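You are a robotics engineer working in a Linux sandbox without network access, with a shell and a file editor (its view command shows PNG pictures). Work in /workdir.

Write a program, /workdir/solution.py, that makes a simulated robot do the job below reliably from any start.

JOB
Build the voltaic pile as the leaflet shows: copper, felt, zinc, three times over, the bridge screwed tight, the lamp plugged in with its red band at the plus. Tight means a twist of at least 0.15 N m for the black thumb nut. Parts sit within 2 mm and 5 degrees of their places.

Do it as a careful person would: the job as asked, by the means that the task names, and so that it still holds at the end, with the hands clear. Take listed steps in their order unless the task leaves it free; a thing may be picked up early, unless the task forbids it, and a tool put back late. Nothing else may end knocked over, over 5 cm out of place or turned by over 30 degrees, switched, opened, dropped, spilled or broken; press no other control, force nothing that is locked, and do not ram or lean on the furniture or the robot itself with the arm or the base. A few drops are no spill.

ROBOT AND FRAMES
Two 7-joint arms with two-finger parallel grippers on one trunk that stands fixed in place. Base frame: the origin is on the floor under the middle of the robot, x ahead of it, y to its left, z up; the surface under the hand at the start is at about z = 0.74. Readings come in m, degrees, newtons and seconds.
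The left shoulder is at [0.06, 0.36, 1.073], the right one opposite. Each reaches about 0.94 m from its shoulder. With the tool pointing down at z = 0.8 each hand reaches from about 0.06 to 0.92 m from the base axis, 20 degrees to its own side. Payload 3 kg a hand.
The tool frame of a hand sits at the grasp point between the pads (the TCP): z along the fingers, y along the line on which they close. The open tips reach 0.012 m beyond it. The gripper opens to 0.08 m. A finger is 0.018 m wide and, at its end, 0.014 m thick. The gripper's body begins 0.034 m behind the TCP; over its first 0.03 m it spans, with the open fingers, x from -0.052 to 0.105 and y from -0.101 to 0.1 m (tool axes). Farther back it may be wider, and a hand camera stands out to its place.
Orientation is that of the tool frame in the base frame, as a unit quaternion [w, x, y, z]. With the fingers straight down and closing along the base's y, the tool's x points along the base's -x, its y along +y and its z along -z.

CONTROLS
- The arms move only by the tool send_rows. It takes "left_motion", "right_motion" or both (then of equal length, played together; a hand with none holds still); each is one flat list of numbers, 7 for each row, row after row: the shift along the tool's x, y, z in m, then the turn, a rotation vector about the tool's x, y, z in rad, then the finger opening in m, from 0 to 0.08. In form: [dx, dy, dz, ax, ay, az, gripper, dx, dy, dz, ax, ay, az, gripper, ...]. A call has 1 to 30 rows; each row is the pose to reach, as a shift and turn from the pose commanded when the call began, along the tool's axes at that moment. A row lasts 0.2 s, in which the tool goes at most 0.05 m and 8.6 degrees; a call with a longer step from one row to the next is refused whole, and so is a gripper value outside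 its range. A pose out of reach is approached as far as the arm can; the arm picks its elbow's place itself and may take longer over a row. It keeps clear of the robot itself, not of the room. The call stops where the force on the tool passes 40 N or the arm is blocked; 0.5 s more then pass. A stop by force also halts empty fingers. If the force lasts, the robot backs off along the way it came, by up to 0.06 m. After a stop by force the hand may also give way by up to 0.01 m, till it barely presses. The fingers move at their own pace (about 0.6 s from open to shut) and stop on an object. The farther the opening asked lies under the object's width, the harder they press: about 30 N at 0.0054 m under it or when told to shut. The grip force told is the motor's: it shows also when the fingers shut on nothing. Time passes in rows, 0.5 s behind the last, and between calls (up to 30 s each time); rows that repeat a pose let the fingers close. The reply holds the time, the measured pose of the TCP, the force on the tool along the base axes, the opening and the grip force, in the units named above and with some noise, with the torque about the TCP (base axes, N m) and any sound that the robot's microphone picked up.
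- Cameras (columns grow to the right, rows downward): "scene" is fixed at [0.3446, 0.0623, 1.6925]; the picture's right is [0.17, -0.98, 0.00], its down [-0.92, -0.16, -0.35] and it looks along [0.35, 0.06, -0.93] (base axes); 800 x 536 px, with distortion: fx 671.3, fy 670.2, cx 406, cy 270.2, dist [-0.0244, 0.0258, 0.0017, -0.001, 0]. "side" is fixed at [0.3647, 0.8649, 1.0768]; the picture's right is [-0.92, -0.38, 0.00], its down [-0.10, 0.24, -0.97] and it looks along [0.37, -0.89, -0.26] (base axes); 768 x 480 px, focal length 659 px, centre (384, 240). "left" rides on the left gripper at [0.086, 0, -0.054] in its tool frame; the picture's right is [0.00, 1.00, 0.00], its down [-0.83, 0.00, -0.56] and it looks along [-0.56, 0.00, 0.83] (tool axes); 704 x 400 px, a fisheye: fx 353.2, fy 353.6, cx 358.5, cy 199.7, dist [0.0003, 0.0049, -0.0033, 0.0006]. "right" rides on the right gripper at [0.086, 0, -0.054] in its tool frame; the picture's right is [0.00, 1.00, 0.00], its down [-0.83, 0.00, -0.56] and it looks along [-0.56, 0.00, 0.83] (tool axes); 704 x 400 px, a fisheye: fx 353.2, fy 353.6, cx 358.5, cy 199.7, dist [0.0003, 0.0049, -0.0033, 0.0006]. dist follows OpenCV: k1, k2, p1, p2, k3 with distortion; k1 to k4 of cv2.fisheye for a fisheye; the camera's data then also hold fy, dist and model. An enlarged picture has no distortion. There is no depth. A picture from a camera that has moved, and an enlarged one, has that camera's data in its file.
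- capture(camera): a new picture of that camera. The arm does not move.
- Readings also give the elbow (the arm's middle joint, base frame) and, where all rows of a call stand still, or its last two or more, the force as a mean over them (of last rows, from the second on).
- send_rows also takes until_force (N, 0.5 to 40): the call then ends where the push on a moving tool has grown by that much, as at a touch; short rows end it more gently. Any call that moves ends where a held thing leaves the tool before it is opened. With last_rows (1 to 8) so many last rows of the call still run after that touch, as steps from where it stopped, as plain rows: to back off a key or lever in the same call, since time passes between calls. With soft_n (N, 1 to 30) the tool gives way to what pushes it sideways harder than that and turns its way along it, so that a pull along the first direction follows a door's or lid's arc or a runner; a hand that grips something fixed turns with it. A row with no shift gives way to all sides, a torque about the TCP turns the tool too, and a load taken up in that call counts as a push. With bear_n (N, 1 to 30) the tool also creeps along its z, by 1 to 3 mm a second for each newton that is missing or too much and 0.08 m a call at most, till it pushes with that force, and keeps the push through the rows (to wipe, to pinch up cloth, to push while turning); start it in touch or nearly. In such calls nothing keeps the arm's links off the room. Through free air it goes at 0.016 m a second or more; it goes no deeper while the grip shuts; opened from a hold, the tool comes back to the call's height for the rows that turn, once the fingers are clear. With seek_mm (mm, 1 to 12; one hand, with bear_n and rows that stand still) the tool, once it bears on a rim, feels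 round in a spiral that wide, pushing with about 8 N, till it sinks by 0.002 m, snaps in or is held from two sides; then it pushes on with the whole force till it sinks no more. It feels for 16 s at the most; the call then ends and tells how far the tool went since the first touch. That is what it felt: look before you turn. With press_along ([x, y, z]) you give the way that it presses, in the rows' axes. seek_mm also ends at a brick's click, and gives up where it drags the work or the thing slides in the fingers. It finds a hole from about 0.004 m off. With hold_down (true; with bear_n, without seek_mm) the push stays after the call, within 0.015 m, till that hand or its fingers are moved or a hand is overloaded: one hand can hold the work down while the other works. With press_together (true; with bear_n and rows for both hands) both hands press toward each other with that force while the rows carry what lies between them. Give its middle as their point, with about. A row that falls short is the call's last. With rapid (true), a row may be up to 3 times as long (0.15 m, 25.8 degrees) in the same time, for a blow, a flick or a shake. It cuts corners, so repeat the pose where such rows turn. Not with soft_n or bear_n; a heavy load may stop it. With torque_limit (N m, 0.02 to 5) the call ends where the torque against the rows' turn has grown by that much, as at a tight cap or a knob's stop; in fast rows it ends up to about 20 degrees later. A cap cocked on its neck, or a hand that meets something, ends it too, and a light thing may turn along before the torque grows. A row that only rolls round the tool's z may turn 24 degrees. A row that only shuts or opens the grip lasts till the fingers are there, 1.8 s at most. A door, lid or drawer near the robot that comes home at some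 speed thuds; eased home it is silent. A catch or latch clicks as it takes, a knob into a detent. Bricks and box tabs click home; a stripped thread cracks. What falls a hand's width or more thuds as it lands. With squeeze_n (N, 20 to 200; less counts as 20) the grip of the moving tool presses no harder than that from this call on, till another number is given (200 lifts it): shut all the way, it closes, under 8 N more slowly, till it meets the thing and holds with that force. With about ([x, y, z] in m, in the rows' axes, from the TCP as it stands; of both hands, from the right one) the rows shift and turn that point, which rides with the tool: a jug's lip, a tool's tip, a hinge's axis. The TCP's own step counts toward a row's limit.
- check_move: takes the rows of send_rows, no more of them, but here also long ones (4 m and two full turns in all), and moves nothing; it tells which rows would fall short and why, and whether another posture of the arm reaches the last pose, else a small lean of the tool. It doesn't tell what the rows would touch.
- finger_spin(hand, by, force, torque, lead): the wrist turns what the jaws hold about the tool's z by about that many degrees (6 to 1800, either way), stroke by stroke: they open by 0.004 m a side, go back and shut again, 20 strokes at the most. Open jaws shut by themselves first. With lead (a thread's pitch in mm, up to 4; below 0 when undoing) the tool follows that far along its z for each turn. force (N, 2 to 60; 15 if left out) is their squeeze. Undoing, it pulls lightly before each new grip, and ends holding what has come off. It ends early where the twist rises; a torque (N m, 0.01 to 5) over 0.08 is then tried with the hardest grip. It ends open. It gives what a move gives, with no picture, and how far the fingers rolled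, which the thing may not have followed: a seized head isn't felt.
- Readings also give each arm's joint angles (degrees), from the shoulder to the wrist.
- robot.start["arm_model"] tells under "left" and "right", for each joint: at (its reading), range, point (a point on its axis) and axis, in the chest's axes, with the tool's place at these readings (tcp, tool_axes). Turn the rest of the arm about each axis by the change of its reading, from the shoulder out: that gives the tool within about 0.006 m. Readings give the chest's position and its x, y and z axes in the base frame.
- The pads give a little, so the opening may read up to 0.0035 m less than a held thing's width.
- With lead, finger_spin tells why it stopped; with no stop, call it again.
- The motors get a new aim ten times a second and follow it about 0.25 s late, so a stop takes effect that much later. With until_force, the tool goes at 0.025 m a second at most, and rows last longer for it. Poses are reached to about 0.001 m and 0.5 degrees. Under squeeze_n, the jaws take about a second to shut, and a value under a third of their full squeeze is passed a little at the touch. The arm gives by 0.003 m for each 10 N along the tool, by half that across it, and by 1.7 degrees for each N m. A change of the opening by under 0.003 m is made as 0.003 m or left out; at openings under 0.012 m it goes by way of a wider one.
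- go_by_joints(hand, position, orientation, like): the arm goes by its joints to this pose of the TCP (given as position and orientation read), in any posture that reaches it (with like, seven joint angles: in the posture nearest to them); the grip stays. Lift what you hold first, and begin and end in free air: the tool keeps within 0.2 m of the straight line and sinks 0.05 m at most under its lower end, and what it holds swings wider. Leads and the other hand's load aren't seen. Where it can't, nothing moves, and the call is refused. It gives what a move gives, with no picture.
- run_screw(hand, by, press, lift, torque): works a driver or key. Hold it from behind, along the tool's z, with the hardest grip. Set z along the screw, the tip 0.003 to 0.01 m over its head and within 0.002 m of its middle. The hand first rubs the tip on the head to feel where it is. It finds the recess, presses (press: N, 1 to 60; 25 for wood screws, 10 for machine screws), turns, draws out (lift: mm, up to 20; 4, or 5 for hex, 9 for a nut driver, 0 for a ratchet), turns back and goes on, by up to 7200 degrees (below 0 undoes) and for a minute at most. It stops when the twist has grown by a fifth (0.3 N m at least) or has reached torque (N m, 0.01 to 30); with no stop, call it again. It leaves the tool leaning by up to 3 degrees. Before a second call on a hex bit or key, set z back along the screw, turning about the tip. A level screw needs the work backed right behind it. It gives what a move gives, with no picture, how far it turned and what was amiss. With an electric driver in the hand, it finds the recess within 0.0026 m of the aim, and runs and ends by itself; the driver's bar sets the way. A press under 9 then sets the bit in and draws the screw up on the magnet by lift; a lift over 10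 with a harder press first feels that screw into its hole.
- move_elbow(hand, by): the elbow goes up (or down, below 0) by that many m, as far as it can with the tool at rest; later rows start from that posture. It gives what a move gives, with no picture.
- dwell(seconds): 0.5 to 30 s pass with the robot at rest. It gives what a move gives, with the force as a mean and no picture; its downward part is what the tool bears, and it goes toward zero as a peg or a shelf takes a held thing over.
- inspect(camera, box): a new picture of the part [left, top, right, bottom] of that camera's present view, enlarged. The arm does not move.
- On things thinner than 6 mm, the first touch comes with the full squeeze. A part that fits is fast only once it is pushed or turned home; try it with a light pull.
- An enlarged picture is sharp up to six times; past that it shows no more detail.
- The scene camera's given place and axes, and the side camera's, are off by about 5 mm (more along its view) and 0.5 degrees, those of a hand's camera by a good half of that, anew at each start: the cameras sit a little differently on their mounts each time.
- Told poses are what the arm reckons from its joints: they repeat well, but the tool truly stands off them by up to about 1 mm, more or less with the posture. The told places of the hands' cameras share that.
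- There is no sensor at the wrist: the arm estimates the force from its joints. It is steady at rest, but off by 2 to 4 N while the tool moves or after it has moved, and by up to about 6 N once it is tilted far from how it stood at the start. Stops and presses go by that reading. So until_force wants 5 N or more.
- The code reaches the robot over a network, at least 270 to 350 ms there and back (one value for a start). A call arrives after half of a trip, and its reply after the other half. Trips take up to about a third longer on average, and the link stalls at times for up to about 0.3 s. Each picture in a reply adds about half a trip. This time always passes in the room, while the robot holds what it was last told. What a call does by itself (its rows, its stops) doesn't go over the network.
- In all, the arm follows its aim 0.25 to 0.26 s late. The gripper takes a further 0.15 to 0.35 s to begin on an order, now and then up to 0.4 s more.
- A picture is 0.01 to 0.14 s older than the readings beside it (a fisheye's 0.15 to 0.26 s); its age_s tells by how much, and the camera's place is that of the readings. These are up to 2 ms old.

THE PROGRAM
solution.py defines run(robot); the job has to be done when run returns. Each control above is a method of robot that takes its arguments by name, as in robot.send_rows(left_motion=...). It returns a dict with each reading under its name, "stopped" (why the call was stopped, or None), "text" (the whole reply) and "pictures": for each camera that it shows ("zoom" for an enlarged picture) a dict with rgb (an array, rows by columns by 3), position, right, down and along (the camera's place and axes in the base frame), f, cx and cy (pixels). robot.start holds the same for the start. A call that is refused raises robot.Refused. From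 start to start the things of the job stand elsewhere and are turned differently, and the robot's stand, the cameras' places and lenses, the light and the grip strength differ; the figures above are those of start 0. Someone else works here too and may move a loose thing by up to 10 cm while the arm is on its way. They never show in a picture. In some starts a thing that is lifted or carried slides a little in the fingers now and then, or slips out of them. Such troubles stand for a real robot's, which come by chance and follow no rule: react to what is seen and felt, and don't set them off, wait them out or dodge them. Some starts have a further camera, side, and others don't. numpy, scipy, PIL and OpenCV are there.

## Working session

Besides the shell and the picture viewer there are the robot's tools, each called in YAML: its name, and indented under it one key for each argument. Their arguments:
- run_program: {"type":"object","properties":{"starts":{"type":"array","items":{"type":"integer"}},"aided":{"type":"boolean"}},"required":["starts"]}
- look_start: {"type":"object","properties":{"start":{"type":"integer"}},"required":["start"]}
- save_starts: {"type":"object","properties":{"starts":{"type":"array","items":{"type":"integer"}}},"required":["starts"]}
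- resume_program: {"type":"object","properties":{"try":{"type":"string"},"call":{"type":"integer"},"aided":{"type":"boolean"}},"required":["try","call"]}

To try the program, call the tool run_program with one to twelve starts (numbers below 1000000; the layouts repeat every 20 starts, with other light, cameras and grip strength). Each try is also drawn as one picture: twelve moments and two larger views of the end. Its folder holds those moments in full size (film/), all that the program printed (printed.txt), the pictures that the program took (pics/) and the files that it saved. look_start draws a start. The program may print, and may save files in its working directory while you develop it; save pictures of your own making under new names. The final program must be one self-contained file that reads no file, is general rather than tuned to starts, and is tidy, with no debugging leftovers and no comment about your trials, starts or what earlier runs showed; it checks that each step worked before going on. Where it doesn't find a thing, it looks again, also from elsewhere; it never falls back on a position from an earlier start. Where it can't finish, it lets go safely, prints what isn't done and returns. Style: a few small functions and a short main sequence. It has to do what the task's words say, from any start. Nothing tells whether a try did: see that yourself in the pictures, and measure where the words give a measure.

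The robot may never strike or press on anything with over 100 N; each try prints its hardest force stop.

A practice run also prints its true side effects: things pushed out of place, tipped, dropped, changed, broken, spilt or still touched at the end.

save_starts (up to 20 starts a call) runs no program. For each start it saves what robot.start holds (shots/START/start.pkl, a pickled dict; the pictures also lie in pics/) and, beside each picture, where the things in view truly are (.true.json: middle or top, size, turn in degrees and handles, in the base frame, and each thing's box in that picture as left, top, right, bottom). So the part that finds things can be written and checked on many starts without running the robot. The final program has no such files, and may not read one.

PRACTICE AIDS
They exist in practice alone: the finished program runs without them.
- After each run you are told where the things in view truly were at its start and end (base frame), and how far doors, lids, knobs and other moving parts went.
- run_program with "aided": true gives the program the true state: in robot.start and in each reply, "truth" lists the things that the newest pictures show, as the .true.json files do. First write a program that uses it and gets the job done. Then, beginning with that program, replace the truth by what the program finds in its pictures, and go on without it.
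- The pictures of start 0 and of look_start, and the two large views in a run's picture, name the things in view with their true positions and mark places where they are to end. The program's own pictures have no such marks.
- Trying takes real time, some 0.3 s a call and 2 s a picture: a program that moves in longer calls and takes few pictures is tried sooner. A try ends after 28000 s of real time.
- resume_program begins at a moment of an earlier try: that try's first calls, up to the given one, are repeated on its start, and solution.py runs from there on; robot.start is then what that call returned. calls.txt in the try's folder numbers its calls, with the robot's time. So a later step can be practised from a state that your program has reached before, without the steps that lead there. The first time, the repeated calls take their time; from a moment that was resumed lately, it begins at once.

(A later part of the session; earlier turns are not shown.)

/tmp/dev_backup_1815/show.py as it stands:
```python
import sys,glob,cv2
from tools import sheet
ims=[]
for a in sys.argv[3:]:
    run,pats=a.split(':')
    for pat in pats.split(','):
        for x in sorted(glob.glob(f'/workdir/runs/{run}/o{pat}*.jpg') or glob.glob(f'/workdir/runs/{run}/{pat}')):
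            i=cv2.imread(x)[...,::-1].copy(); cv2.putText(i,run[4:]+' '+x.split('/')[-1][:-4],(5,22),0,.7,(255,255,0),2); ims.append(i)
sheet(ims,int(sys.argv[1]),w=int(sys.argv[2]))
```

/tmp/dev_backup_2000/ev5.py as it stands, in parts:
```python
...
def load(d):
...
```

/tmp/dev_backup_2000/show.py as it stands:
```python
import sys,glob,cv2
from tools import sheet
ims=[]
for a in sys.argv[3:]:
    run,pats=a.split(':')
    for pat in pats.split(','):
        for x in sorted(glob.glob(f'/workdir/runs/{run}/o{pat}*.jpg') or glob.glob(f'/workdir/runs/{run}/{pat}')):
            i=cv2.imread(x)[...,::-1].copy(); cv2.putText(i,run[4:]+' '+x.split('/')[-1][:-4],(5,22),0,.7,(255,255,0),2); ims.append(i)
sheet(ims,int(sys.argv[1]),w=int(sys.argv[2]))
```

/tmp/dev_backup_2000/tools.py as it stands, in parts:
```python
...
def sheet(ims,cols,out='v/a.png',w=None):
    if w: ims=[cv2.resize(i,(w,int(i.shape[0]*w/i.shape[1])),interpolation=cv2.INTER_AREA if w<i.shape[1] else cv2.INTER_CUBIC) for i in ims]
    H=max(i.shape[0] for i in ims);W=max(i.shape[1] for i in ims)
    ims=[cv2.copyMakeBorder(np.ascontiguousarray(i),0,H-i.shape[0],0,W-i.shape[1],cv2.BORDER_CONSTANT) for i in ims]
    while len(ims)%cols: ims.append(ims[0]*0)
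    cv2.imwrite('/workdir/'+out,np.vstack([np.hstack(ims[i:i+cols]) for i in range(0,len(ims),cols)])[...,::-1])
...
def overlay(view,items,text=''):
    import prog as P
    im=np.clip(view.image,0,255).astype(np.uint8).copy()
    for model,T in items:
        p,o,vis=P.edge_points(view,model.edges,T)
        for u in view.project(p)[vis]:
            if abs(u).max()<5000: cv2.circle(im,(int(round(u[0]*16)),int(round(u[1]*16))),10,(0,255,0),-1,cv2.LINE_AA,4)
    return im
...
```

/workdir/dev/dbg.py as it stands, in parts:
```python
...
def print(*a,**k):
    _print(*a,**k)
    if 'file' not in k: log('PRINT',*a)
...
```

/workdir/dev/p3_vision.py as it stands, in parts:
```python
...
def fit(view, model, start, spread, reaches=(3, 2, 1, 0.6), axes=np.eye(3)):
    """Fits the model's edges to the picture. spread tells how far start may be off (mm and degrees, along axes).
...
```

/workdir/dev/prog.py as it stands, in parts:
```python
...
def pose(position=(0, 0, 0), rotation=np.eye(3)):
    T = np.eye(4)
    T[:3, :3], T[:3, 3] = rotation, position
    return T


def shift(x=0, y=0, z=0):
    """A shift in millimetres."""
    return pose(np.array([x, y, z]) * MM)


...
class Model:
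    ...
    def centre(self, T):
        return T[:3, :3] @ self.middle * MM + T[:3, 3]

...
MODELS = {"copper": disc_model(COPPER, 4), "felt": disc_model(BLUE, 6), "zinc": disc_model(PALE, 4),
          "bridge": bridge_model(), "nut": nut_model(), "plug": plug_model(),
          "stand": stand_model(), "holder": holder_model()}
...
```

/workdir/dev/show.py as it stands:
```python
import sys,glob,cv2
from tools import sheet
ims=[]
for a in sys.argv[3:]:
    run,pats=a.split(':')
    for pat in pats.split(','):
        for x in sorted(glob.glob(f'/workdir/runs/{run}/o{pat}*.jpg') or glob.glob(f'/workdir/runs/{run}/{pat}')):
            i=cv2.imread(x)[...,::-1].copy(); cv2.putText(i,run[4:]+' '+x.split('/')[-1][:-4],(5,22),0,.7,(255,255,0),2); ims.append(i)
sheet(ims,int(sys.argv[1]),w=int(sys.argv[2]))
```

```bash
cd /workdir; for s in 17 18 19 0 1 2; do echo "## $s"; grep -E "DROP|TRUTH|fit scan|====|passed|no hand" runs/037_start$s/log.txt | sed -n '/====/,$p' | sed 's/ d \[.*//; s/PRINT//' | cut -c1-140 | awk '!/no hand/ || !seen[$4 $5]++' | awk '{k=$5 int(substr($6,2)/4)} !/fit scan/ || !s[k]++' ; done | head -230
```

```text
## 17
[75 150s] ==== step 1 copper
[85 176s] DROP copper [612.   75.  868.3] y-79.1 t179.7
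[88 181s] TRUTH [([0.63, 0.114, 0.762], 0), ([0.571, 0.265, 0.759], 0), ([0.648, -0.127, 0.759], 0)]
[90 185s] L _send2<is_seated [611.6  74.8 831.8] F [-0.2, -1.3, -0.3] o 8.1 2.8  stopped in row 4 (left hand): the force on the tool passed 
[103 205s]   fit scan copper [631.2 113.1 756.5] y-5.1 t0.0 q0.83 p1.00
[127 268s] ==== step 2 felt
[138 296s] DROP felt [586.1 261.  857.8] y-57.2 t179.9
[141 300s] TRUTH [([0.585, 0.285, 0.762], 33), ([0.719, -0.128, 0.76], 0), ([0.715, 0.259, 0.76], 0)]
[145 306s]   fit scan felt [584.5 284.  759.6] y3.2 t32.8 q0.82 p0.99
[146 306s]   fit scan nut [597.9 132.2 748. ] y-0.2 t0.0 q0.00 p0.99
[149 311s]   fit scan copper [573.4 266.5 749.7] y-5.2 t7.8 q0.42 p0.76
[153 318s]   fit scan plug [809.8 218.3 783.5] y-2.2 t90.0 q0.00 p0.87
[160 334s]   fit scan zinc [801.  315.6 756.5] y7.3 t0.0 q0.00 p0.99
[166 352s]   fit scan plug [813.4  -5.  766. ] y-173.7 t90.0 q0.00 p0.76
[181 389s]   fit scan felt [918.3 382.8 766.8] y-5.2 t17.2 q0.00 p0.89
[182 389s]   fit scan zinc [817.8 163.6 756.5] y7.1 t0.0 q0.00 p0.99
[183 389s]   fit scan zinc [795.3 380.3 756.5] y2.7 t0.0 q0.00 p0.96
[184 389s]   fit scan zinc [811.2 245.3 756.5] y0.3 t0.0 q0.00 p0.97
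[185 389s]   fit scan plug [799.9 360.9 750.4] y-89.4 t90.0 q0.00 p0.66
[186 389s]   fit scan plug [805.  181.3 766. ] y156.0 t90.0 q0.00 p0.85
[191 415s]   fit scan nut [566.8 144.5 748. ] y10.6 t0.0 q0.00 p0.96
[192 415s]   fit scan nut [600.4 130.8 748. ] y-6.7 t0.0 q0.00 p1.00
[195 423s]   fit scan zinc [892.9 232.3 756.5] y-4.1 t0.0 q0.00 p0.99
[196 423s]   fit scan zinc [806.3 256.7 756.5] y6.3 t0.0 q0.00 p0.97
[202 444s]   fit scan copper [568.1 573.4 756.5] y-3.7 t0.0 q0.00 p0.95
[215 473s]   fit scan nut [226.2  -1.4 748. ] y-0.5 t0.0 q0.00 p0.82
[247 542s] ==== step 3 zinc
[257 566s] DROP zinc [620.5 135.1 864.7] y-73.0 t179.9
[260 571s] TRUTH [([0.576, -0.125, 0.759], 0), ([0.643, 0.262, 0.759], 0), ([0.633, 0.166, 0.742], 0)]
[273 589s]   fit scan zinc [633.2 165.1 748. ] y2.6 t0.0 q0.62 p0.95
[275 589s]   fit scan nut [594.6 125.2 748. ] y-3.8 t0.0 q0.00 p1.00
[294 635s] ==== step 4 copper
[294 635s]  Step 4: no hand can take the copper where it lies.
[313 672s]   fit scan nut [558.1  64.1 764.6] y47.5 t72.6 q0.68 p1.00
## 18
[104 225s] ==== step 1 copper
[116 250s]   fit scan copper [ 685.7 -173.1  748.1] y5.1 t0.0 q0.93 p1.00
[117 250s]   fit scan nut [673.2 -57.  748. ] y-3.6 t0.0 q0.00 p1.00
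[127 280s] DROP copper [666.2 136.3 860.3] y-68.6 t179.8
[130 285s] TRUTH [([0.679, 0.162, 0.747], 13), ([0.604, 0.212, 0.759], 0), ([0.684, -0.174, 0.759], 0)]
[134 291s]   fit scan copper [602.4 213.2 748. ] y0.5 t0.0 q0.76 p0.92
[135 291s]   fit scan copper [678.9 161.6 740. ] y-2.7 t0.0 q0.66 p0.99
[154 338s] ==== step 2 felt
[165 366s] DROP felt [649.6 -74.7 862.9] y73.5 t180.0
[168 371s] TRUTH [([0.602, 0.287, 0.76], 0), ([0.668, -0.094, 0.743], 0), ([0.748, 0.216, 0.76], 0)]
[172 377s]   fit scan felt [668.7 -93.8 740. ] y-0.3 t0.0 q0.78 p0.99
[173 377s]   fit scan nut [665.3 -57.6 740. ] y-4.0 t0.0 q0.25 p0.99
[191 427s] ==== step 3 zinc
[201 450s] DROP zinc [657.7 233.1 855. ] y-58.6 t179.9
[204 455s] TRUTH [([0.612, -0.179, 0.759], 0), ([0.676, 0.213, 0.759], 0), ([0.663, 0.255, 0.75], 0)]
[208 461s]   fit scan zinc [663.5 255.  740. ] y-10.1 t0.0 q0.93 p1.00
[227 504s] ==== step 4 copper
[239 530s] DROP copper [629.1 -86.2 861.2] y74.3 t179.6
[242 535s] TRUTH [([0.679, 0.162, 0.747], 13), ([0.587, -0.018, 0.767], 0), ([0.619, -0.149, 0.753], 20)]
[256 553s]   fit scan nut [656.1 -62.5 760. ] y10.7 t0.0 q0.00 p0.95
[280 620s] ==== step 5 felt
[290 643s] DROP felt [595.7 175.5 858.3] y-59.6 t179.9
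[293 648s] TRUTH [([0.596, 0.187, 0.756], 20), ([0.668, -0.094, 0.743], 0), ([0.587, -0.018, 0.772], 0)]
[297 654s]   fit scan felt [595.5 187.7 752.6] y-2.3 t20.7 q0.83 p1.00
[316 703s] ==== step 6 zinc
[328 732s] DROP zinc [626.8  84.2 860.9] y-70.0 t179.7
[331 737s] TRUTH [([0.587, -0.018, 0.777], 0), ([0.641, 0.118, 0.742], 0), ([0.663, 0.255, 0.75], 0)]
[336 748s]   fit scan zinc [641.2 117.8 740. ] y-1.4 t0.0 q0.60 p0.98
[353 794s] ==== step 7 copper
[353 794s]  Step 7: no hand can take the copper where it lies.
[366 818s]   fit scan nut [648.3 -59.3 740. ] y-6.3 t0.0 q0.00 p0.99
[373 832s]   fit scan nut [631.6 -61.2 740. ] y7.8 t0.0 q0.00 p0.97
[390 878s] DROP copper [587.8 -16.9 873.8] y-83.9 t160.1
[393 883s] TRUTH [([0.588, -0.018, 0.781], 0), ([0.587, -0.017, 0.767], 0), ([0.635, 0.077, 0.742], 180)]
[406 904s]   fit scan copper [635.  76. 740.] y-6.8 t0.0 q0.00 p0.07
[407 904s]   fit scan nut [663.4 -56.5 760. ] y7.4 t0.0 q0.00 p0.97
[408 904s]   fit scan nut [639.1 -53.6 748. ] y11.9 t0.0 q0.00 p1.00
[430 965s] ==== step 8 felt
[440 993s] DROP felt [584.7 -16.7 869.4] y80.5 t170.5
[443 998s] TRUTH [([0.579, -0.03, 0.818], 90), ([0.587, -0.018, 0.786], 0), ([0.587, -0.018, 0.772], 0)]
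[446 1002s] ==== step 9 zinc
[446 1002s]  Step 9: no hand can take the zinc where it lies.
## 19
[72 157s] ==== step 1 copper
[82 182s] DROP copper [569.9 217.9 859.3] y-59.7 t180.0
[85 187s] TRUTH [([0.715, 0.36, 0.759], 0), ([0.565, 0.241, 0.742], 0), ([0.616, -0.124, 0.759], 0)]
[89 193s]   fit scan copper [564.7 242.  740. ] y-1.9 t0.0 q0.49 p1.00
[106 239s] ==== step 2 felt
[116 264s] DROP felt [593.3 131.2 867.7] y-67.2 t179.7
[119 268s] TRUTH [([0.572, 0.379, 0.76], 0), ([0.688, -0.118, 0.76], 0), ([0.604, 0.146, 0.763], 0)]
[132 287s]   fit scan felt [604.5 146.5 756.5] y1.6 t0.0 q0.95 p1.00
[150 331s] ==== step 3 zinc
[160 356s] DROP zinc [623.5 291.8 857.2] y-49.8 t179.7
[163 360s] TRUTH [([0.544, -0.129, 0.759], 0), ([0.634, 0.294, 0.759], 0), ([0.628, 0.305, 0.763], 0)]
[167 366s]   fit scan zinc [628.3 305.5 756.5] y4.4 t0.0 q0.95 p1.00
[173 378s]   fit scan zinc [633.3 296.8 756.5] y3.4 t0.0 q0.34 p0.84
[181 400s]   fit scan nut [634.7  60.6 760. ] y-4.0 t0.0 q0.00 p0.95
[200 450s]   fit scan nut [225.  336.1 748. ] y13.6 t0.0 q0.00 p0.75
[209 482s]   fit scan copper [569.1 575.  756.5] y-5.8 t0.0 q0.00 p0.91
[217 498s]   fit scan bridge [ 671.  -189.4  756.5] y4.4 t0.0 q0.85 p0.91
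[218 498s]   fit scan nut [641.4  61.9 748. ] y-6.2 t0.0 q0.00 p0.97
[267 640s] ==== step 4 copper
[277 664s] DROP copper [591.6  21.1 863.2] y-78.4 t179.7
[280 669s] TRUTH [([0.578, 0.108, 0.767], 0), ([0.565, 0.241, 0.742], 0), ([0.595, 0.004, 0.742], 0)]
[285 679s]   fit scan copper [594.6   2.  748. ] y-0.7 t0.0 q0.52 p0.95
[286 679s]   fit scan zinc [583.8  61.8 752.8] y-6.0 t4.2 q0.81 p1.00
[287 679s]   fit scan nut [638.8  60.5 760. ] y-6.9 t0.0 q0.00 p0.98
[312 733s]   fit scan copper [560.1 200.  740. ] y-5.4 t0.0 q0.62 p1.00
[313 733s]   fit scan nut [654.1  73.9 748. ] y-0.9 t0.0 q0.00 p1.00
[332 785s] ==== step 5 felt
[342 811s] DROP felt [577.8 105.9 868.8] y80.2 t179.8
[345 815s] TRUTH [([0.578, 0.108, 0.772], 0), ([0.579, 0.107, 0.786], 0), ([0.604, 0.145, 0.763], 0)]
[348 820s] ==== step 6 zinc
[363 857s] DROP zinc [565.9  17.6 862.1] y-78.7 t179.6
[366 862s] TRUTH [([0.563, -0.007, 0.742], 0), ([0.583, 0.063, 0.762], 0), ([0.579, 0.108, 0.777], 0)]
[371 872s]   fit scan zinc [562.4  -8.7 756.5] y-1.7 t0.0 q0.72 p0.95
[372 872s]   fit scan plug [570.4  60.6 758. ] y95.2 t90.0 q0.00 p0.78
[389 915s] L _send2<thread [578.8 107.8 827.7] F [0.3, 0.4, 0.3] o 24.3 0.0 {'until_force': 10} stopped in row 5 (left hand): the force on t
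[395 925s] ==== step 7 copper
[404 947s] DROP copper [566.8 189.1 860.5] y-86.5 t179.9
[407 952s] TRUTH [([0.57, 0.108, 0.767], 0), ([0.566, 0.194, 0.742], 0), ([0.57, 0.108, 0.781], 180)]
[412 959s]   fit scan felt [597.3 145.2 756.5] y-4.1 t0.0 q0.84 p1.00
[413 959s]   fit scan zinc [576.2  61.6 756.5] y-14.9 t0.0 q0.69 p1.00
[430 1005s] ==== step 8 felt
[430 1005s]  Step 8: no hand can take the felt where it lies.
## 0
[72 147s] ==== step 1 copper
[82 173s] DROP copper [791.5 341.6 855.3] y-44.7 t179.8
[85 178s] TRUTH [([0.806, 0.38, 0.757], 20), ([0.672, 0.312, 0.759], 0), ([0.735, -0.072, 0.759], 0)]
[89 183s]   fit scan copper [807.5 381.6 747.5] y-7.8 t19.1 q0.67 p1.00
[106 221s] ==== step 2 felt
[116 246s] DROP felt [691.2  76.3 871. ] y-62.9 t179.7
[119 251s] TRUTH [([0.644, 0.092, 0.763], 180), ([0.807, -0.072, 0.76], 0), ([0.816, 0.319, 0.76], 0)]
[133 274s]   fit scan felt [643.9  93.3 756.5] y-5.7 t0.0 q0.81 p1.00
[152 322s] ==== step 3 zinc
[162 345s] DROP zinc [681.1  27.1 863. ] y-70.2 t179.9
[165 349s] TRUTH [([0.709, -0.04, 0.75], 180), ([0.744, 0.316, 0.759], 0), ([0.74, 0.392, 0.759], 0)]
[179 372s]   fit scan zinc [710.8 -40.7 740. ] y0.2 t0.0 q0.73 p1.00
[198 421s] ==== step 4 copper
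[209 449s] DROP copper [699.1  51.  865.8] y84.7 t179.9
[212 454s] TRUTH [([0.806, 0.38, 0.757], 20), ([0.692, 0.076, 0.767], 0), ([0.748, -0.046, 0.755], 166)]
[225 471s]   fit scan copper [747.3 -47.  751. ] y-8.6 t13.6 q0.77 p0.99
[242 513s] ==== step 5 felt
[252 536s] DROP felt [724.8  32.7 865.2] y65.8 t169.8
[255 540s] TRUTH [([0.644, 0.092, 0.763], 180), ([0.738, 0.017, 0.743], 0), ([0.692, 0.076, 0.772], 0)]
[268 558s]   fit scan felt [738.2  16.6 740. ] y-13.0 t0.0 q0.90 p0.98
[287 604s] ==== step 6 zinc
[301 636s] DROP zinc [690.4  76.7 868.9] y-62.9 t179.7
[304 640s] TRUTH [([0.71, -0.04, 0.75], 180), ([0.692, 0.076, 0.777], 0), ([0.63, -0.007, 0.742], 180)]
[318 663s]   fit scan zinc [628.4  -5.1 760. ] y-13.2 t0.0 q0.50 p0.88
[321 675s]  Step 6: no hand can take the zinc where it lies.
## 1
[80 158s] ==== step 1 copper
[89 179s] DROP copper [611.4 -27.6 854.9] y74.5 t180.0
[92 183s] TRUTH [([0.695, 0.385, 0.759], 0), ([0.55, 0.312, 0.759], 0), ([0.618, -0.04, 0.75], 0)]
[96 189s]   fit scan copper [620.7 -41.3 740. ] y-0.3 t0.0 q0.93 p1.00
[97 189s]   fit scan nut [542.8 100.5 740. ] y0.5 t0.0 q0.00 p0.98
[115 230s] ==== step 2 felt
[125 254s] DROP felt [535.4 190.3 867.9] y-71.0 t179.7
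[128 258s] TRUTH [([0.551, 0.388, 0.76], 0), ([0.706, -0.074, 0.76], 0), ([0.566, 0.21, 0.763], 0)]
[141 276s]   fit scan felt [566.7 211.1 756.5] y-7.8 t0.0 q0.91 p0.99
[158 316s] ==== step 3 zinc
[169 345s] DROP zinc [514.3 172.5 869.3] y90.5 t180.0
[172 349s] TRUTH [([0.504, 0.295, 0.748], 16), ([0.622, 0.31, 0.759], 0), ([0.623, 0.386, 0.759], 0)]
[186 371s]   fit scan zinc [505.  296.6 741.7] y-4.4 t15.6 q0.60 p1.00
[187 371s]   fit scan nut [535.8 107.  760. ] y-6.6 t0.0 q0.00 p0.98
[205 419s] ==== step 4 copper
[217 446s] DROP copper [513.8 173.1 869.3] y-74.3 t179.7
[220 451s] TRUTH [([0.548, 0.262, 0.747], 167), ([0.514, 0.172, 0.767], 0), ([0.618, -0.04, 0.75], 0)]
[233 468s]   fit scan copper [549.2 262.8 740. ] y-13.4 t0.0 q0.56 p1.00
[234 468s]   fit scan felt [631.  217.4 740. ] y2.4 t0.0 q0.85 p0.99
[255 520s] ==== step 5 felt
[267 550s] DROP felt [512.3 170.2 868.9] y90.6 t179.8
[270 554s] TRUTH [([0.514, 0.172, 0.772], 0), ([0.537, 0.134, 0.763], 0), ([0.631, 0.217, 0.743], 180)]
[284 576s]   fit scan felt [536.9 133.9 756.5] y0.1 t0.0 q0.85 p1.00
[285 576s]   fit scan nut [544.9 101.6 760. ] y8.9 t0.0 q0.00 p0.98
[303 621s] ==== step 6 zinc
[313 644s] DROP zinc [513.9 172.8 868.1] y-74.5 t179.7
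[316 649s] TRUTH [([0.504, 0.295, 0.748], 16), ([0.537, 0.252, 0.742], 0), ([0.514, 0.172, 0.777], 0)]
[328 664s]   fit scan zinc [537.3 252.9 740. ] y2.4 t0.0 q0.64 p0.97
[347 718s] ==== step 7 copper
[347 718s]  Step 7: no hand can take the copper where it lies.
## 2
[66 136s] ==== step 1 copper
[76 161s] DROP copper [685.1  48.3 867.8] y-75.6 t179.8
[79 166s] TRUTH [([0.767, 0.249, 0.759], 0), ([0.697, 0.017, 0.765], 173), ([0.685, -0.222, 0.759], 0)]
[81 170s] L _send2<is_seated [683.9  48.5 832.7] F [0.6, 0.9, -2.1] o 0.0 26.3  stopped in row 3 (left hand): the force on the tool passed i
[93 188s]   fit scan copper [699.6  19.1 755. ] y0.0 t6.9 q0.71 p0.99
[105 222s]   fit scan copper [ 685.6 -220.3  752.2] y-8.1 t0.9 q0.80 p1.00
[128 272s] ==== step 2 felt
[138 299s] DROP felt [ 727.6 -113.3  858.4] y63.8 t179.7
[141 304s] TRUTH [([0.623, 0.256, 0.76], 0), ([0.731, -0.124, 0.743], 0), ([0.764, 0.173, 0.76], 0)]
[145 309s]   fit scan felt [ 731.6 -122.6  736.5] y-2.7 t4.0 q0.81 p0.99
[170 365s] ==== step 3 zinc
[179 388s] DROP zinc [684.1  47.2 868.7] y-75.5 t179.7
[182 393s] TRUTH [([0.613, -0.222, 0.759], 0), ([0.566, 0.029, 0.742], 180), ([0.695, 0.252, 0.759], 0)]
[196 415s]   fit scan zinc [566.9  31.1 740. ] y-7.1 t0.0 q0.53 p0.94
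[213 462s] ==== step 4 copper
[225 489s] DROP copper [685.2  -4.1 864.2] y69.6 t179.7
[228 493s] TRUTH [([0.684, 0.048, 0.77], 9), ([0.697, 0.017, 0.765], 173), ([0.834, 0.021, 0.742], 180)]
[241 510s]   fit scan copper [833.6  21.1 740. ] y-7.7 t0.0 q0.83 p0.99
[278 608s] ==== step 5 felt
[290 637s] DROP felt [700.5  74.3 865.7] y-68.7 t179.8
[293 642s] TRUTH [([0.684, 0.048, 0.775], 9), ([0.731, -0.124, 0.743], 0), ([0.714, 0.095, 0.759], 49)]
[315 691s]   fit scan felt [714.   93.8 755. ] y-3.4 t21.6 q0.43 p0.99
[326 722s]   fit scan copper [704.5 483.5 756.5] y8.3 t0.0 q0.00 p0.91
[327 722s]   fit scan copper [623.7 474.1 748. ] y-0.7 t0.0 q0.00 p0.97
[330 727s]   fit scan copper [570.9 491.7 756.5] y-11.0 t0.0 q0.00 p0.95
[331 727s]   fit scan copper [613.9 472.5 756.5] y-0.7 t0.0 q0.00 p0.94
[332 727s]   fit scan copper [661.5 465.6 760. ] y14.7 t0.0 q0.00 p0.95
[343 752s]   fit scan nut [618.8   6.8 760. ] y-8.2 t0.0 q0.00 p0.94
[369 801s] ==== step 6 zinc
[380 826s] DROP zinc [684.4  46.8 868.1] y-75.0 t179.9
[383 831s] TRUTH [([0.684, 0.048, 0.779], 9), ([0.566, 0.029, 0.742], 180), ([0.684, 0.048, 0.794], 9)]
[389 838s] ==== step 7 copper
[389 838s]  Step 7: no hand can take the copper where it lies.
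[394 848s]   fit scan zinc [693.3  60.1 748. ] y-6.0 t0.0 q0.00 p0.99
[395 848s]   fit scan nut [620.1  -0.2 748. ] y-4.1 t0.0 q0.00 p0.96
[400 860s]   fit scan plug [696.1  61.2 758. ] y-148.4 t90.0 q0.00 p0.77
[411 895s]   fit scan zinc [690.5  60.4 760. ] y1.5 t0.0 q0.27 p0.99
```

```bash
cd /workdir/dev; cat > ev8.py <<'E'
from ev5 import *
from tools import overlay
ims=[]
for run,n,k,c in [('037_start18',208,'zinc',(.663,.255,.748)),('037_start18',134,'copper',(.604,.212,.7565)),('037_start1',96,'copper',(.618,-.04,.748)),('037_start19',371,'zinc',(.563,-.007,.74)),('037_start19',132,'felt',(.604,.146,.76)),('037_start0',318,'zinc',(.63,-.007,.74))]:
    L,ps,view=load('../runs/'+run); v=view(n); M=P.MODELS[k]; T0=P.pose(c); ray=M.centre(T0)-v.pose[:3,3]; print(run,n,k,'dist',np.linalg.norm(ray),'f',v.focal,v.size)
    for dz in (-12,-8,-4,0,4,8,12):
        T,s=P.fit(v,M,P.shift(*ray/ray[2]*dz)@T0,P.FLAT,(3,2,1.4,1,.6)); print('  ',dz,'%.2f'%s,(T[:3,3]*1e3).round(1),end=';')
        if dz==0: ims.append(overlay(v,[(M,T)]))
    print()
sheet(ims,3,w=600)
E
OMP_NUM_THREADS=1 python3 ev8.py
```

```text
037_start18 208 zinc dist 0.3779907141728015 f [2626.2 2626.2] [704 704]
   -12 0.49 [663.6 255.  736. ];   -8 0.95 [663.5 255.  740. ];   -4 0.92 [663.2 254.8 744. ];   0 0.36 [662.8 254.6 748. ];   4 0.42 [662.5 254.4 752. ];   8 0.55 [662.2 254.3 756. ];   12 0.60 [661.9 254.2 760. ];
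037_start18 134 copper dist 0.3811315412889127 f [2626.2 2626.2] [704 704]
   -12 0.42 [602.1 213.8 744.5];   -8 0.88 [602.5 213.1 748.5];   -4 0.73 [603.  212.2 752.5];   0 0.68 [603.4 211.4 756.5];   4 0.77 [603.8 210.8 760.4];   8 0.33 [604.2 210.1 764.5];   12 0.22 [604.6 209.6 768.5];
037_start1 96 copper dist 0.3818559635785243 f [2626.2 2626.2] [704 704]
   -12 0.62 [620.8 -41.3 736. ];   -8 0.96 [620.6 -41.3 740. ];   -4 0.91 [620.3 -41.4 744. ];   0 0.68 [620.  -41.3 748. ];   4 0.76 [619.8 -41.5 752. ];   8 0.48 [619.5 -41.7 756. ];   12 0.47 [619.3 -41.9 760. ];
037_start19 371 zinc dist 0.3955550698548763 f [2626.2 2626.2] [704 704]
   -12 0.51 [563.6  -9.4 728. ];   -8 1.00 [563.5  -9.4 732. ];   -4 1.00 [563.3  -9.3 736. ];   0 0.36 [563.1  -9.1 740. ];   4 0.34 [562.9  -9.  744. ];   8 0.68 [562.7  -9.  748. ];   12 0.67 [562.5  -8.9 752. ];
037_start19 132 felt dist 0.38660473058634104 f [2626.2 2626.2] [704 704]
   -12 0.33 [605.2 146.3 748. ];   -8 0.54 [604.9 146.4 752. ];   -4 0.95 [604.5 146.5 756. ];   0 0.95 [604.2 146.4 760. ];   4 0.58 [603.8 146.3 764. ];   8 0.36 [603.5 146.1 768. ];   12 0.39 [603.2 146.3 772. ];
037_start0 318 zinc dist 0.3846275846990313 f [2626.2 2626.2] [704 704]
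   -12 0.58 [630.2  -6.8 728. ];   -8 0.96 [630.   -6.7 732. ];   -4 0.86 [629.6  -6.5 736. ];   0 0.42 [629.4  -6.2 740. ];   4 0.55 [629.3  -6.  744. ];   8 0.54 [629.1  -5.7 748. ];   12 0.35 [628.9  -6.2 752. ];
```

View /workdir/v/a.png

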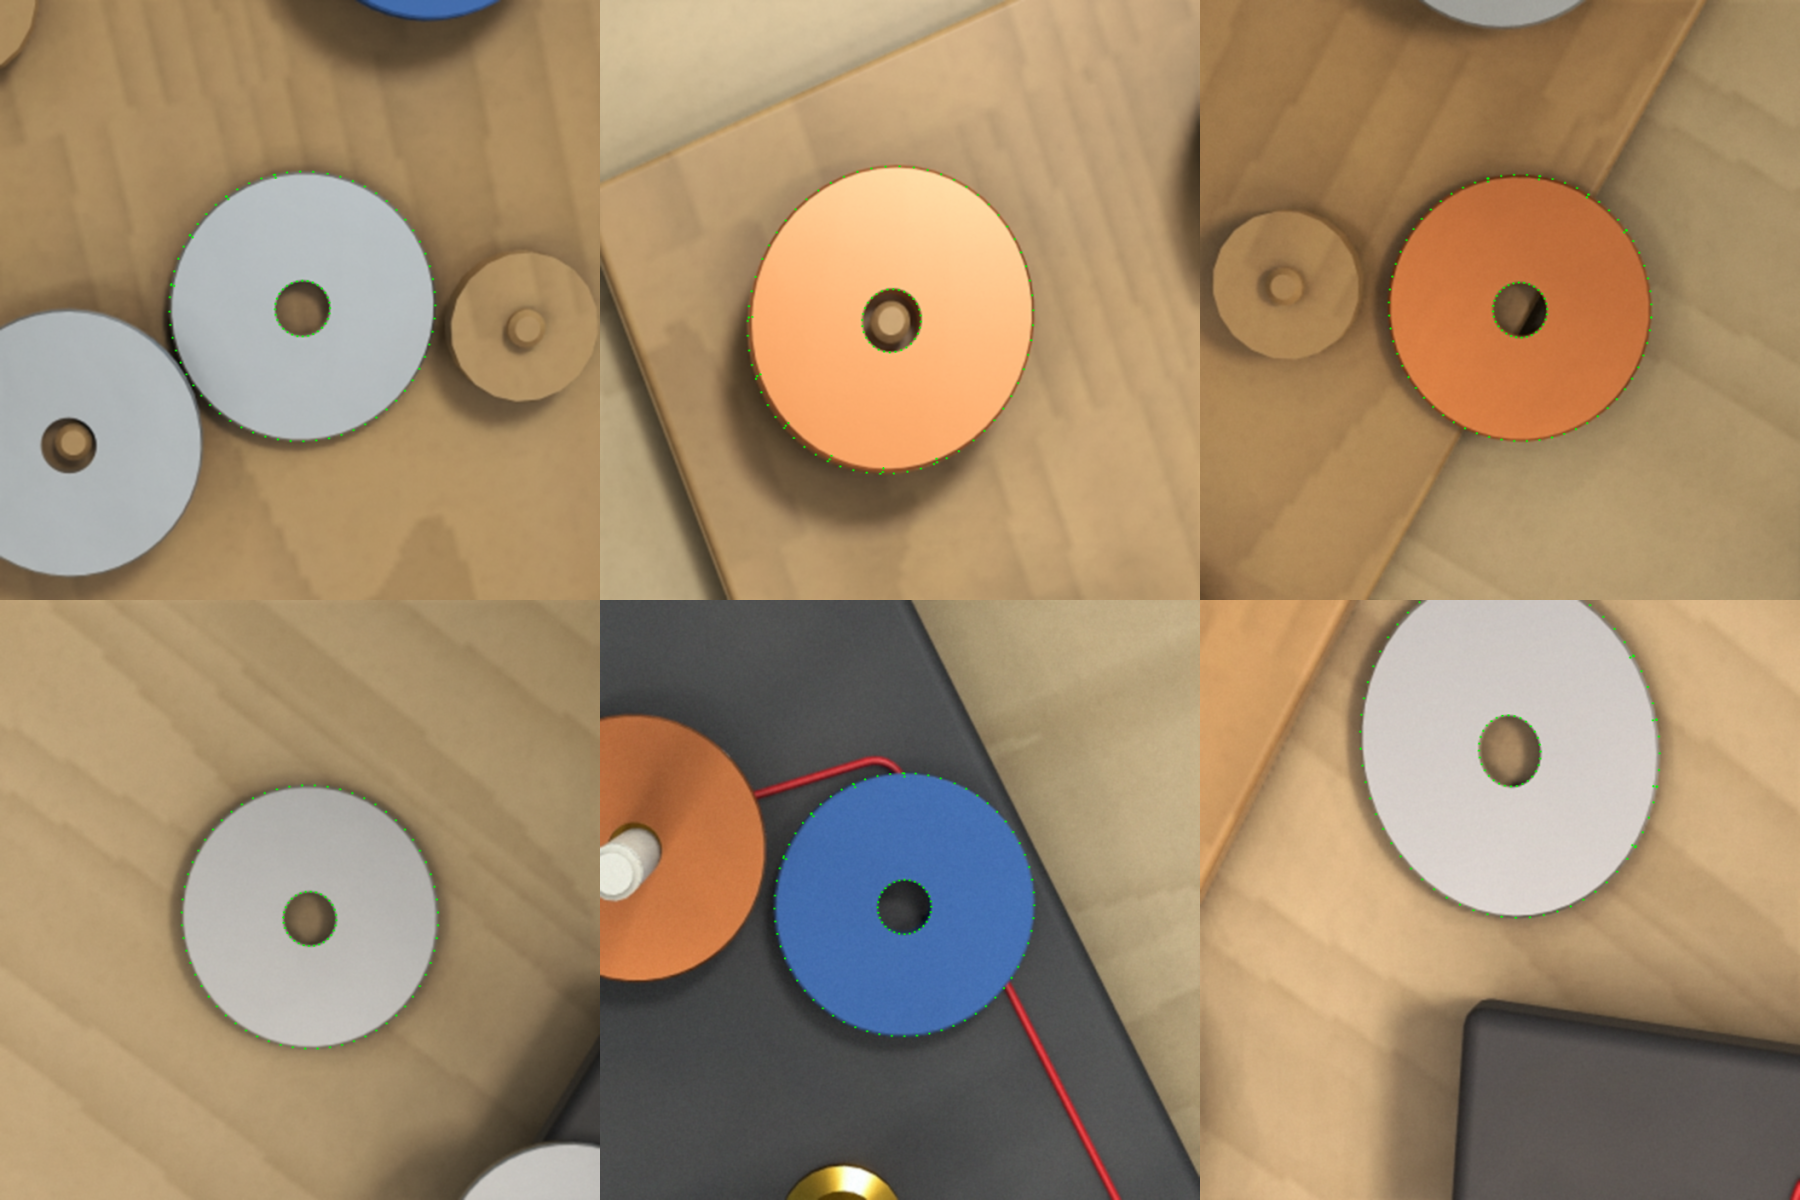

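```bash
cd /workdir; sed -n '/^\[318 /,/^\[326 /p' runs/037_start0/log.txt | cut -c1-190; echo; sed -n '/^\[440 /,/^\[446 /p' runs/037_start18/log.txt | cut -c1-190; echo; sed -n '/^\[383 /,/^\[395 /p' runs/037_start19/log.txt | cut -c1-250;  echo; sed -n '/^\[228 /,/^\[236 /p' runs/037_start19/log.txt | cut -c1-250; cd dev; python3 show.py 4 450 037_start18:445,406 037_start2:315,093,388 037_start17:103,145 037_start19:385
```

```text
[318 663s]   fit scan zinc [628.4  -5.1 760. ] y-13.2 t0.0 q0.50 p0.88 d [-1.4  1.6 25.3  1.2  0.1 -0. ]
[319 673s] R _send2<travel [627.4  -5.7 853.6] F [0.1, 0.4, 1.1] o 52.0 0.0     E-252
[320 675s] R _send2<travel [628.9  -5.9 830.1] F [-0.5, -0.4, 1.3] o 52.0 0.1     E-249
[321 675s]   fit pick_up zinc [630.4  -5.5 738.3] y-5.0 t0.6 q0.75 p1.00 d [  2.   -0.4 -21.7   0.6   0.    0.2]
[321 675s] PRINT Step 6: no hand can take the zinc where it lies.
[322 678s] R _send2<travel [629.   -5.8 854. ] F [-0.6, -0.4, 1.2] o 52.0 0.0     E-253
[323 681s] R _send2<travel [657.3  14.4 959.3] F [-1.3, 0.5, -0.9] o 80.0 0.0     E-206
[325 681s]   fit scan zinc [630.6  -6.1 735.1] y0.1 t0.7 q0.85 p1.00 d [ 0.   0.2 -0.3  0.1  1.   0.4]
[325 681s] PRINT Step 6: no hand can take the zinc where it lies.
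[326 690s] R _send2<travel [661.2  11.6 934.4] F [-1.1, -0.4, 0.4] o 80.0 0.0     E-205

[440 993s] R _send2<travel [584.7 -16.7 868.9] F [1.4, -0.6, 0.1] o 41.1 0.0     E-222
[440 993s] DROP felt [584.7 -16.7 869.4] y80.5 t170.5
[443 998s] TRUTH [([0.579, -0.03, 0.818], 90), ([0.587, -0.018, 0.786], 0), ([0.587, -0.018, 0.772], 0)]
[444 1000s] R _send2<travel [584.8 -17.6 868.9] F [1.4, 0.5, 0.9] o 0.0 16.1     E-223
[444 1000s] PRINT Step 8: the part slipped out of the fingers.
[445 1002s] R _send2<is_seated [584.6 -17.6 861.1] F [1.3, -1.4, -0.2] o 0.0 16.7     E-221
[446 1002s]   fit is_seated felt [586.7 -19.3 792.6] y5.8 t1.2 q0.38 p0.80 d [ 1.  -0.8 -3.8 -1.1  0.3  0. ]

[383 904s] L _send2<travel [563.   -7.4 853.9] F [-0.4, 0.0, -0.5] o 42.6 28.8     E251
[384 906s] L _send2<travel [579.  105.9 871.8] F [0.2, -0.9, -1.1] o 42.6 29.2     E294
[385 906s]   fit check_load zinc [578.8 106.7 857. ] y-70.1 t0.5 q0.94 p0.98 d [-0.1  0.6 -1.2  0.6  0.2 -0. ]
[385 906s]   fit check_load zinc [579.  106.2 856.6] y-70.0 t0.1 q0.94 p0.98 d [ 0.2 -0.5 -0.4  0.   0.  -0. ]
[386 906s]   fit check_stand stand [640.  113.6 760.1] y4.9 t0.1 q0.76 p0.67 d [-0.3  2.6  0.1 -0.  -0.  -0.1]
[387 910s] L _send2<approach [578.3 107.6 849.2] F [-0.4, -0.3, 0.0] o 42.6 29.1 {'until_force': 12}    E291
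[388 913s] L _send2<approach [578.2 107.8 837. ] F [0.1, 0.1, 0.1] o 42.6 28.9 {'until_force': 12}    E289
[389 915s] L _send2<thread [578.8 107.8 827.7] F [0.3, 0.4, 0.3] o 24.3 0.0 {'until_force': 10} stopped in row 5 (left hand): the force on the tool passed its limit at 40 N (the readings are from after the    E288
[390 920s] L _send2<press [578.3 107.6 827.4] F [-1.1, 0.2, 0.8] o 7.2 29.2 {'bear_n': 6, 'seek_mm': 2} stopped in row 3 (left hand): it sank and bears again, or is held from two sides; the commanded pose is now th   E288
[390 920s] PRINT Step 6: the part slipped out of the fingers.
[391 922s] L _send2<is_seated [578.1 107.7 852.6] F [-0.5, 0.2, -9.3] o 7.2 29.0     E292
[392 922s]   fit is_seated zinc [579.2 106.4 783.5] y5.0 t2.9 q0.26 p0.60 d [ 0.9 -1.8 -5.   2.5  1.6  0.1]
[393 925s] L _send2<travel [585.1  97.1 886.6] F [0.1, 0.9, 0.2] o 80.2 0.0     E289
[394 925s]   fit check_stand stand [632.3 113.9 759.9] y5.0 t0.1 q0.78 p0.67 d [-7.8  0.3 -0.1 -0.  -0.   0.1]
[395 925s]   fit is_seated zinc [570.8 107.2 786.3] y5.0 t0.7 q0.77 p1.00 d [ 0.4 -1.3 -2.1  0.2  0.8 -0. ]
```

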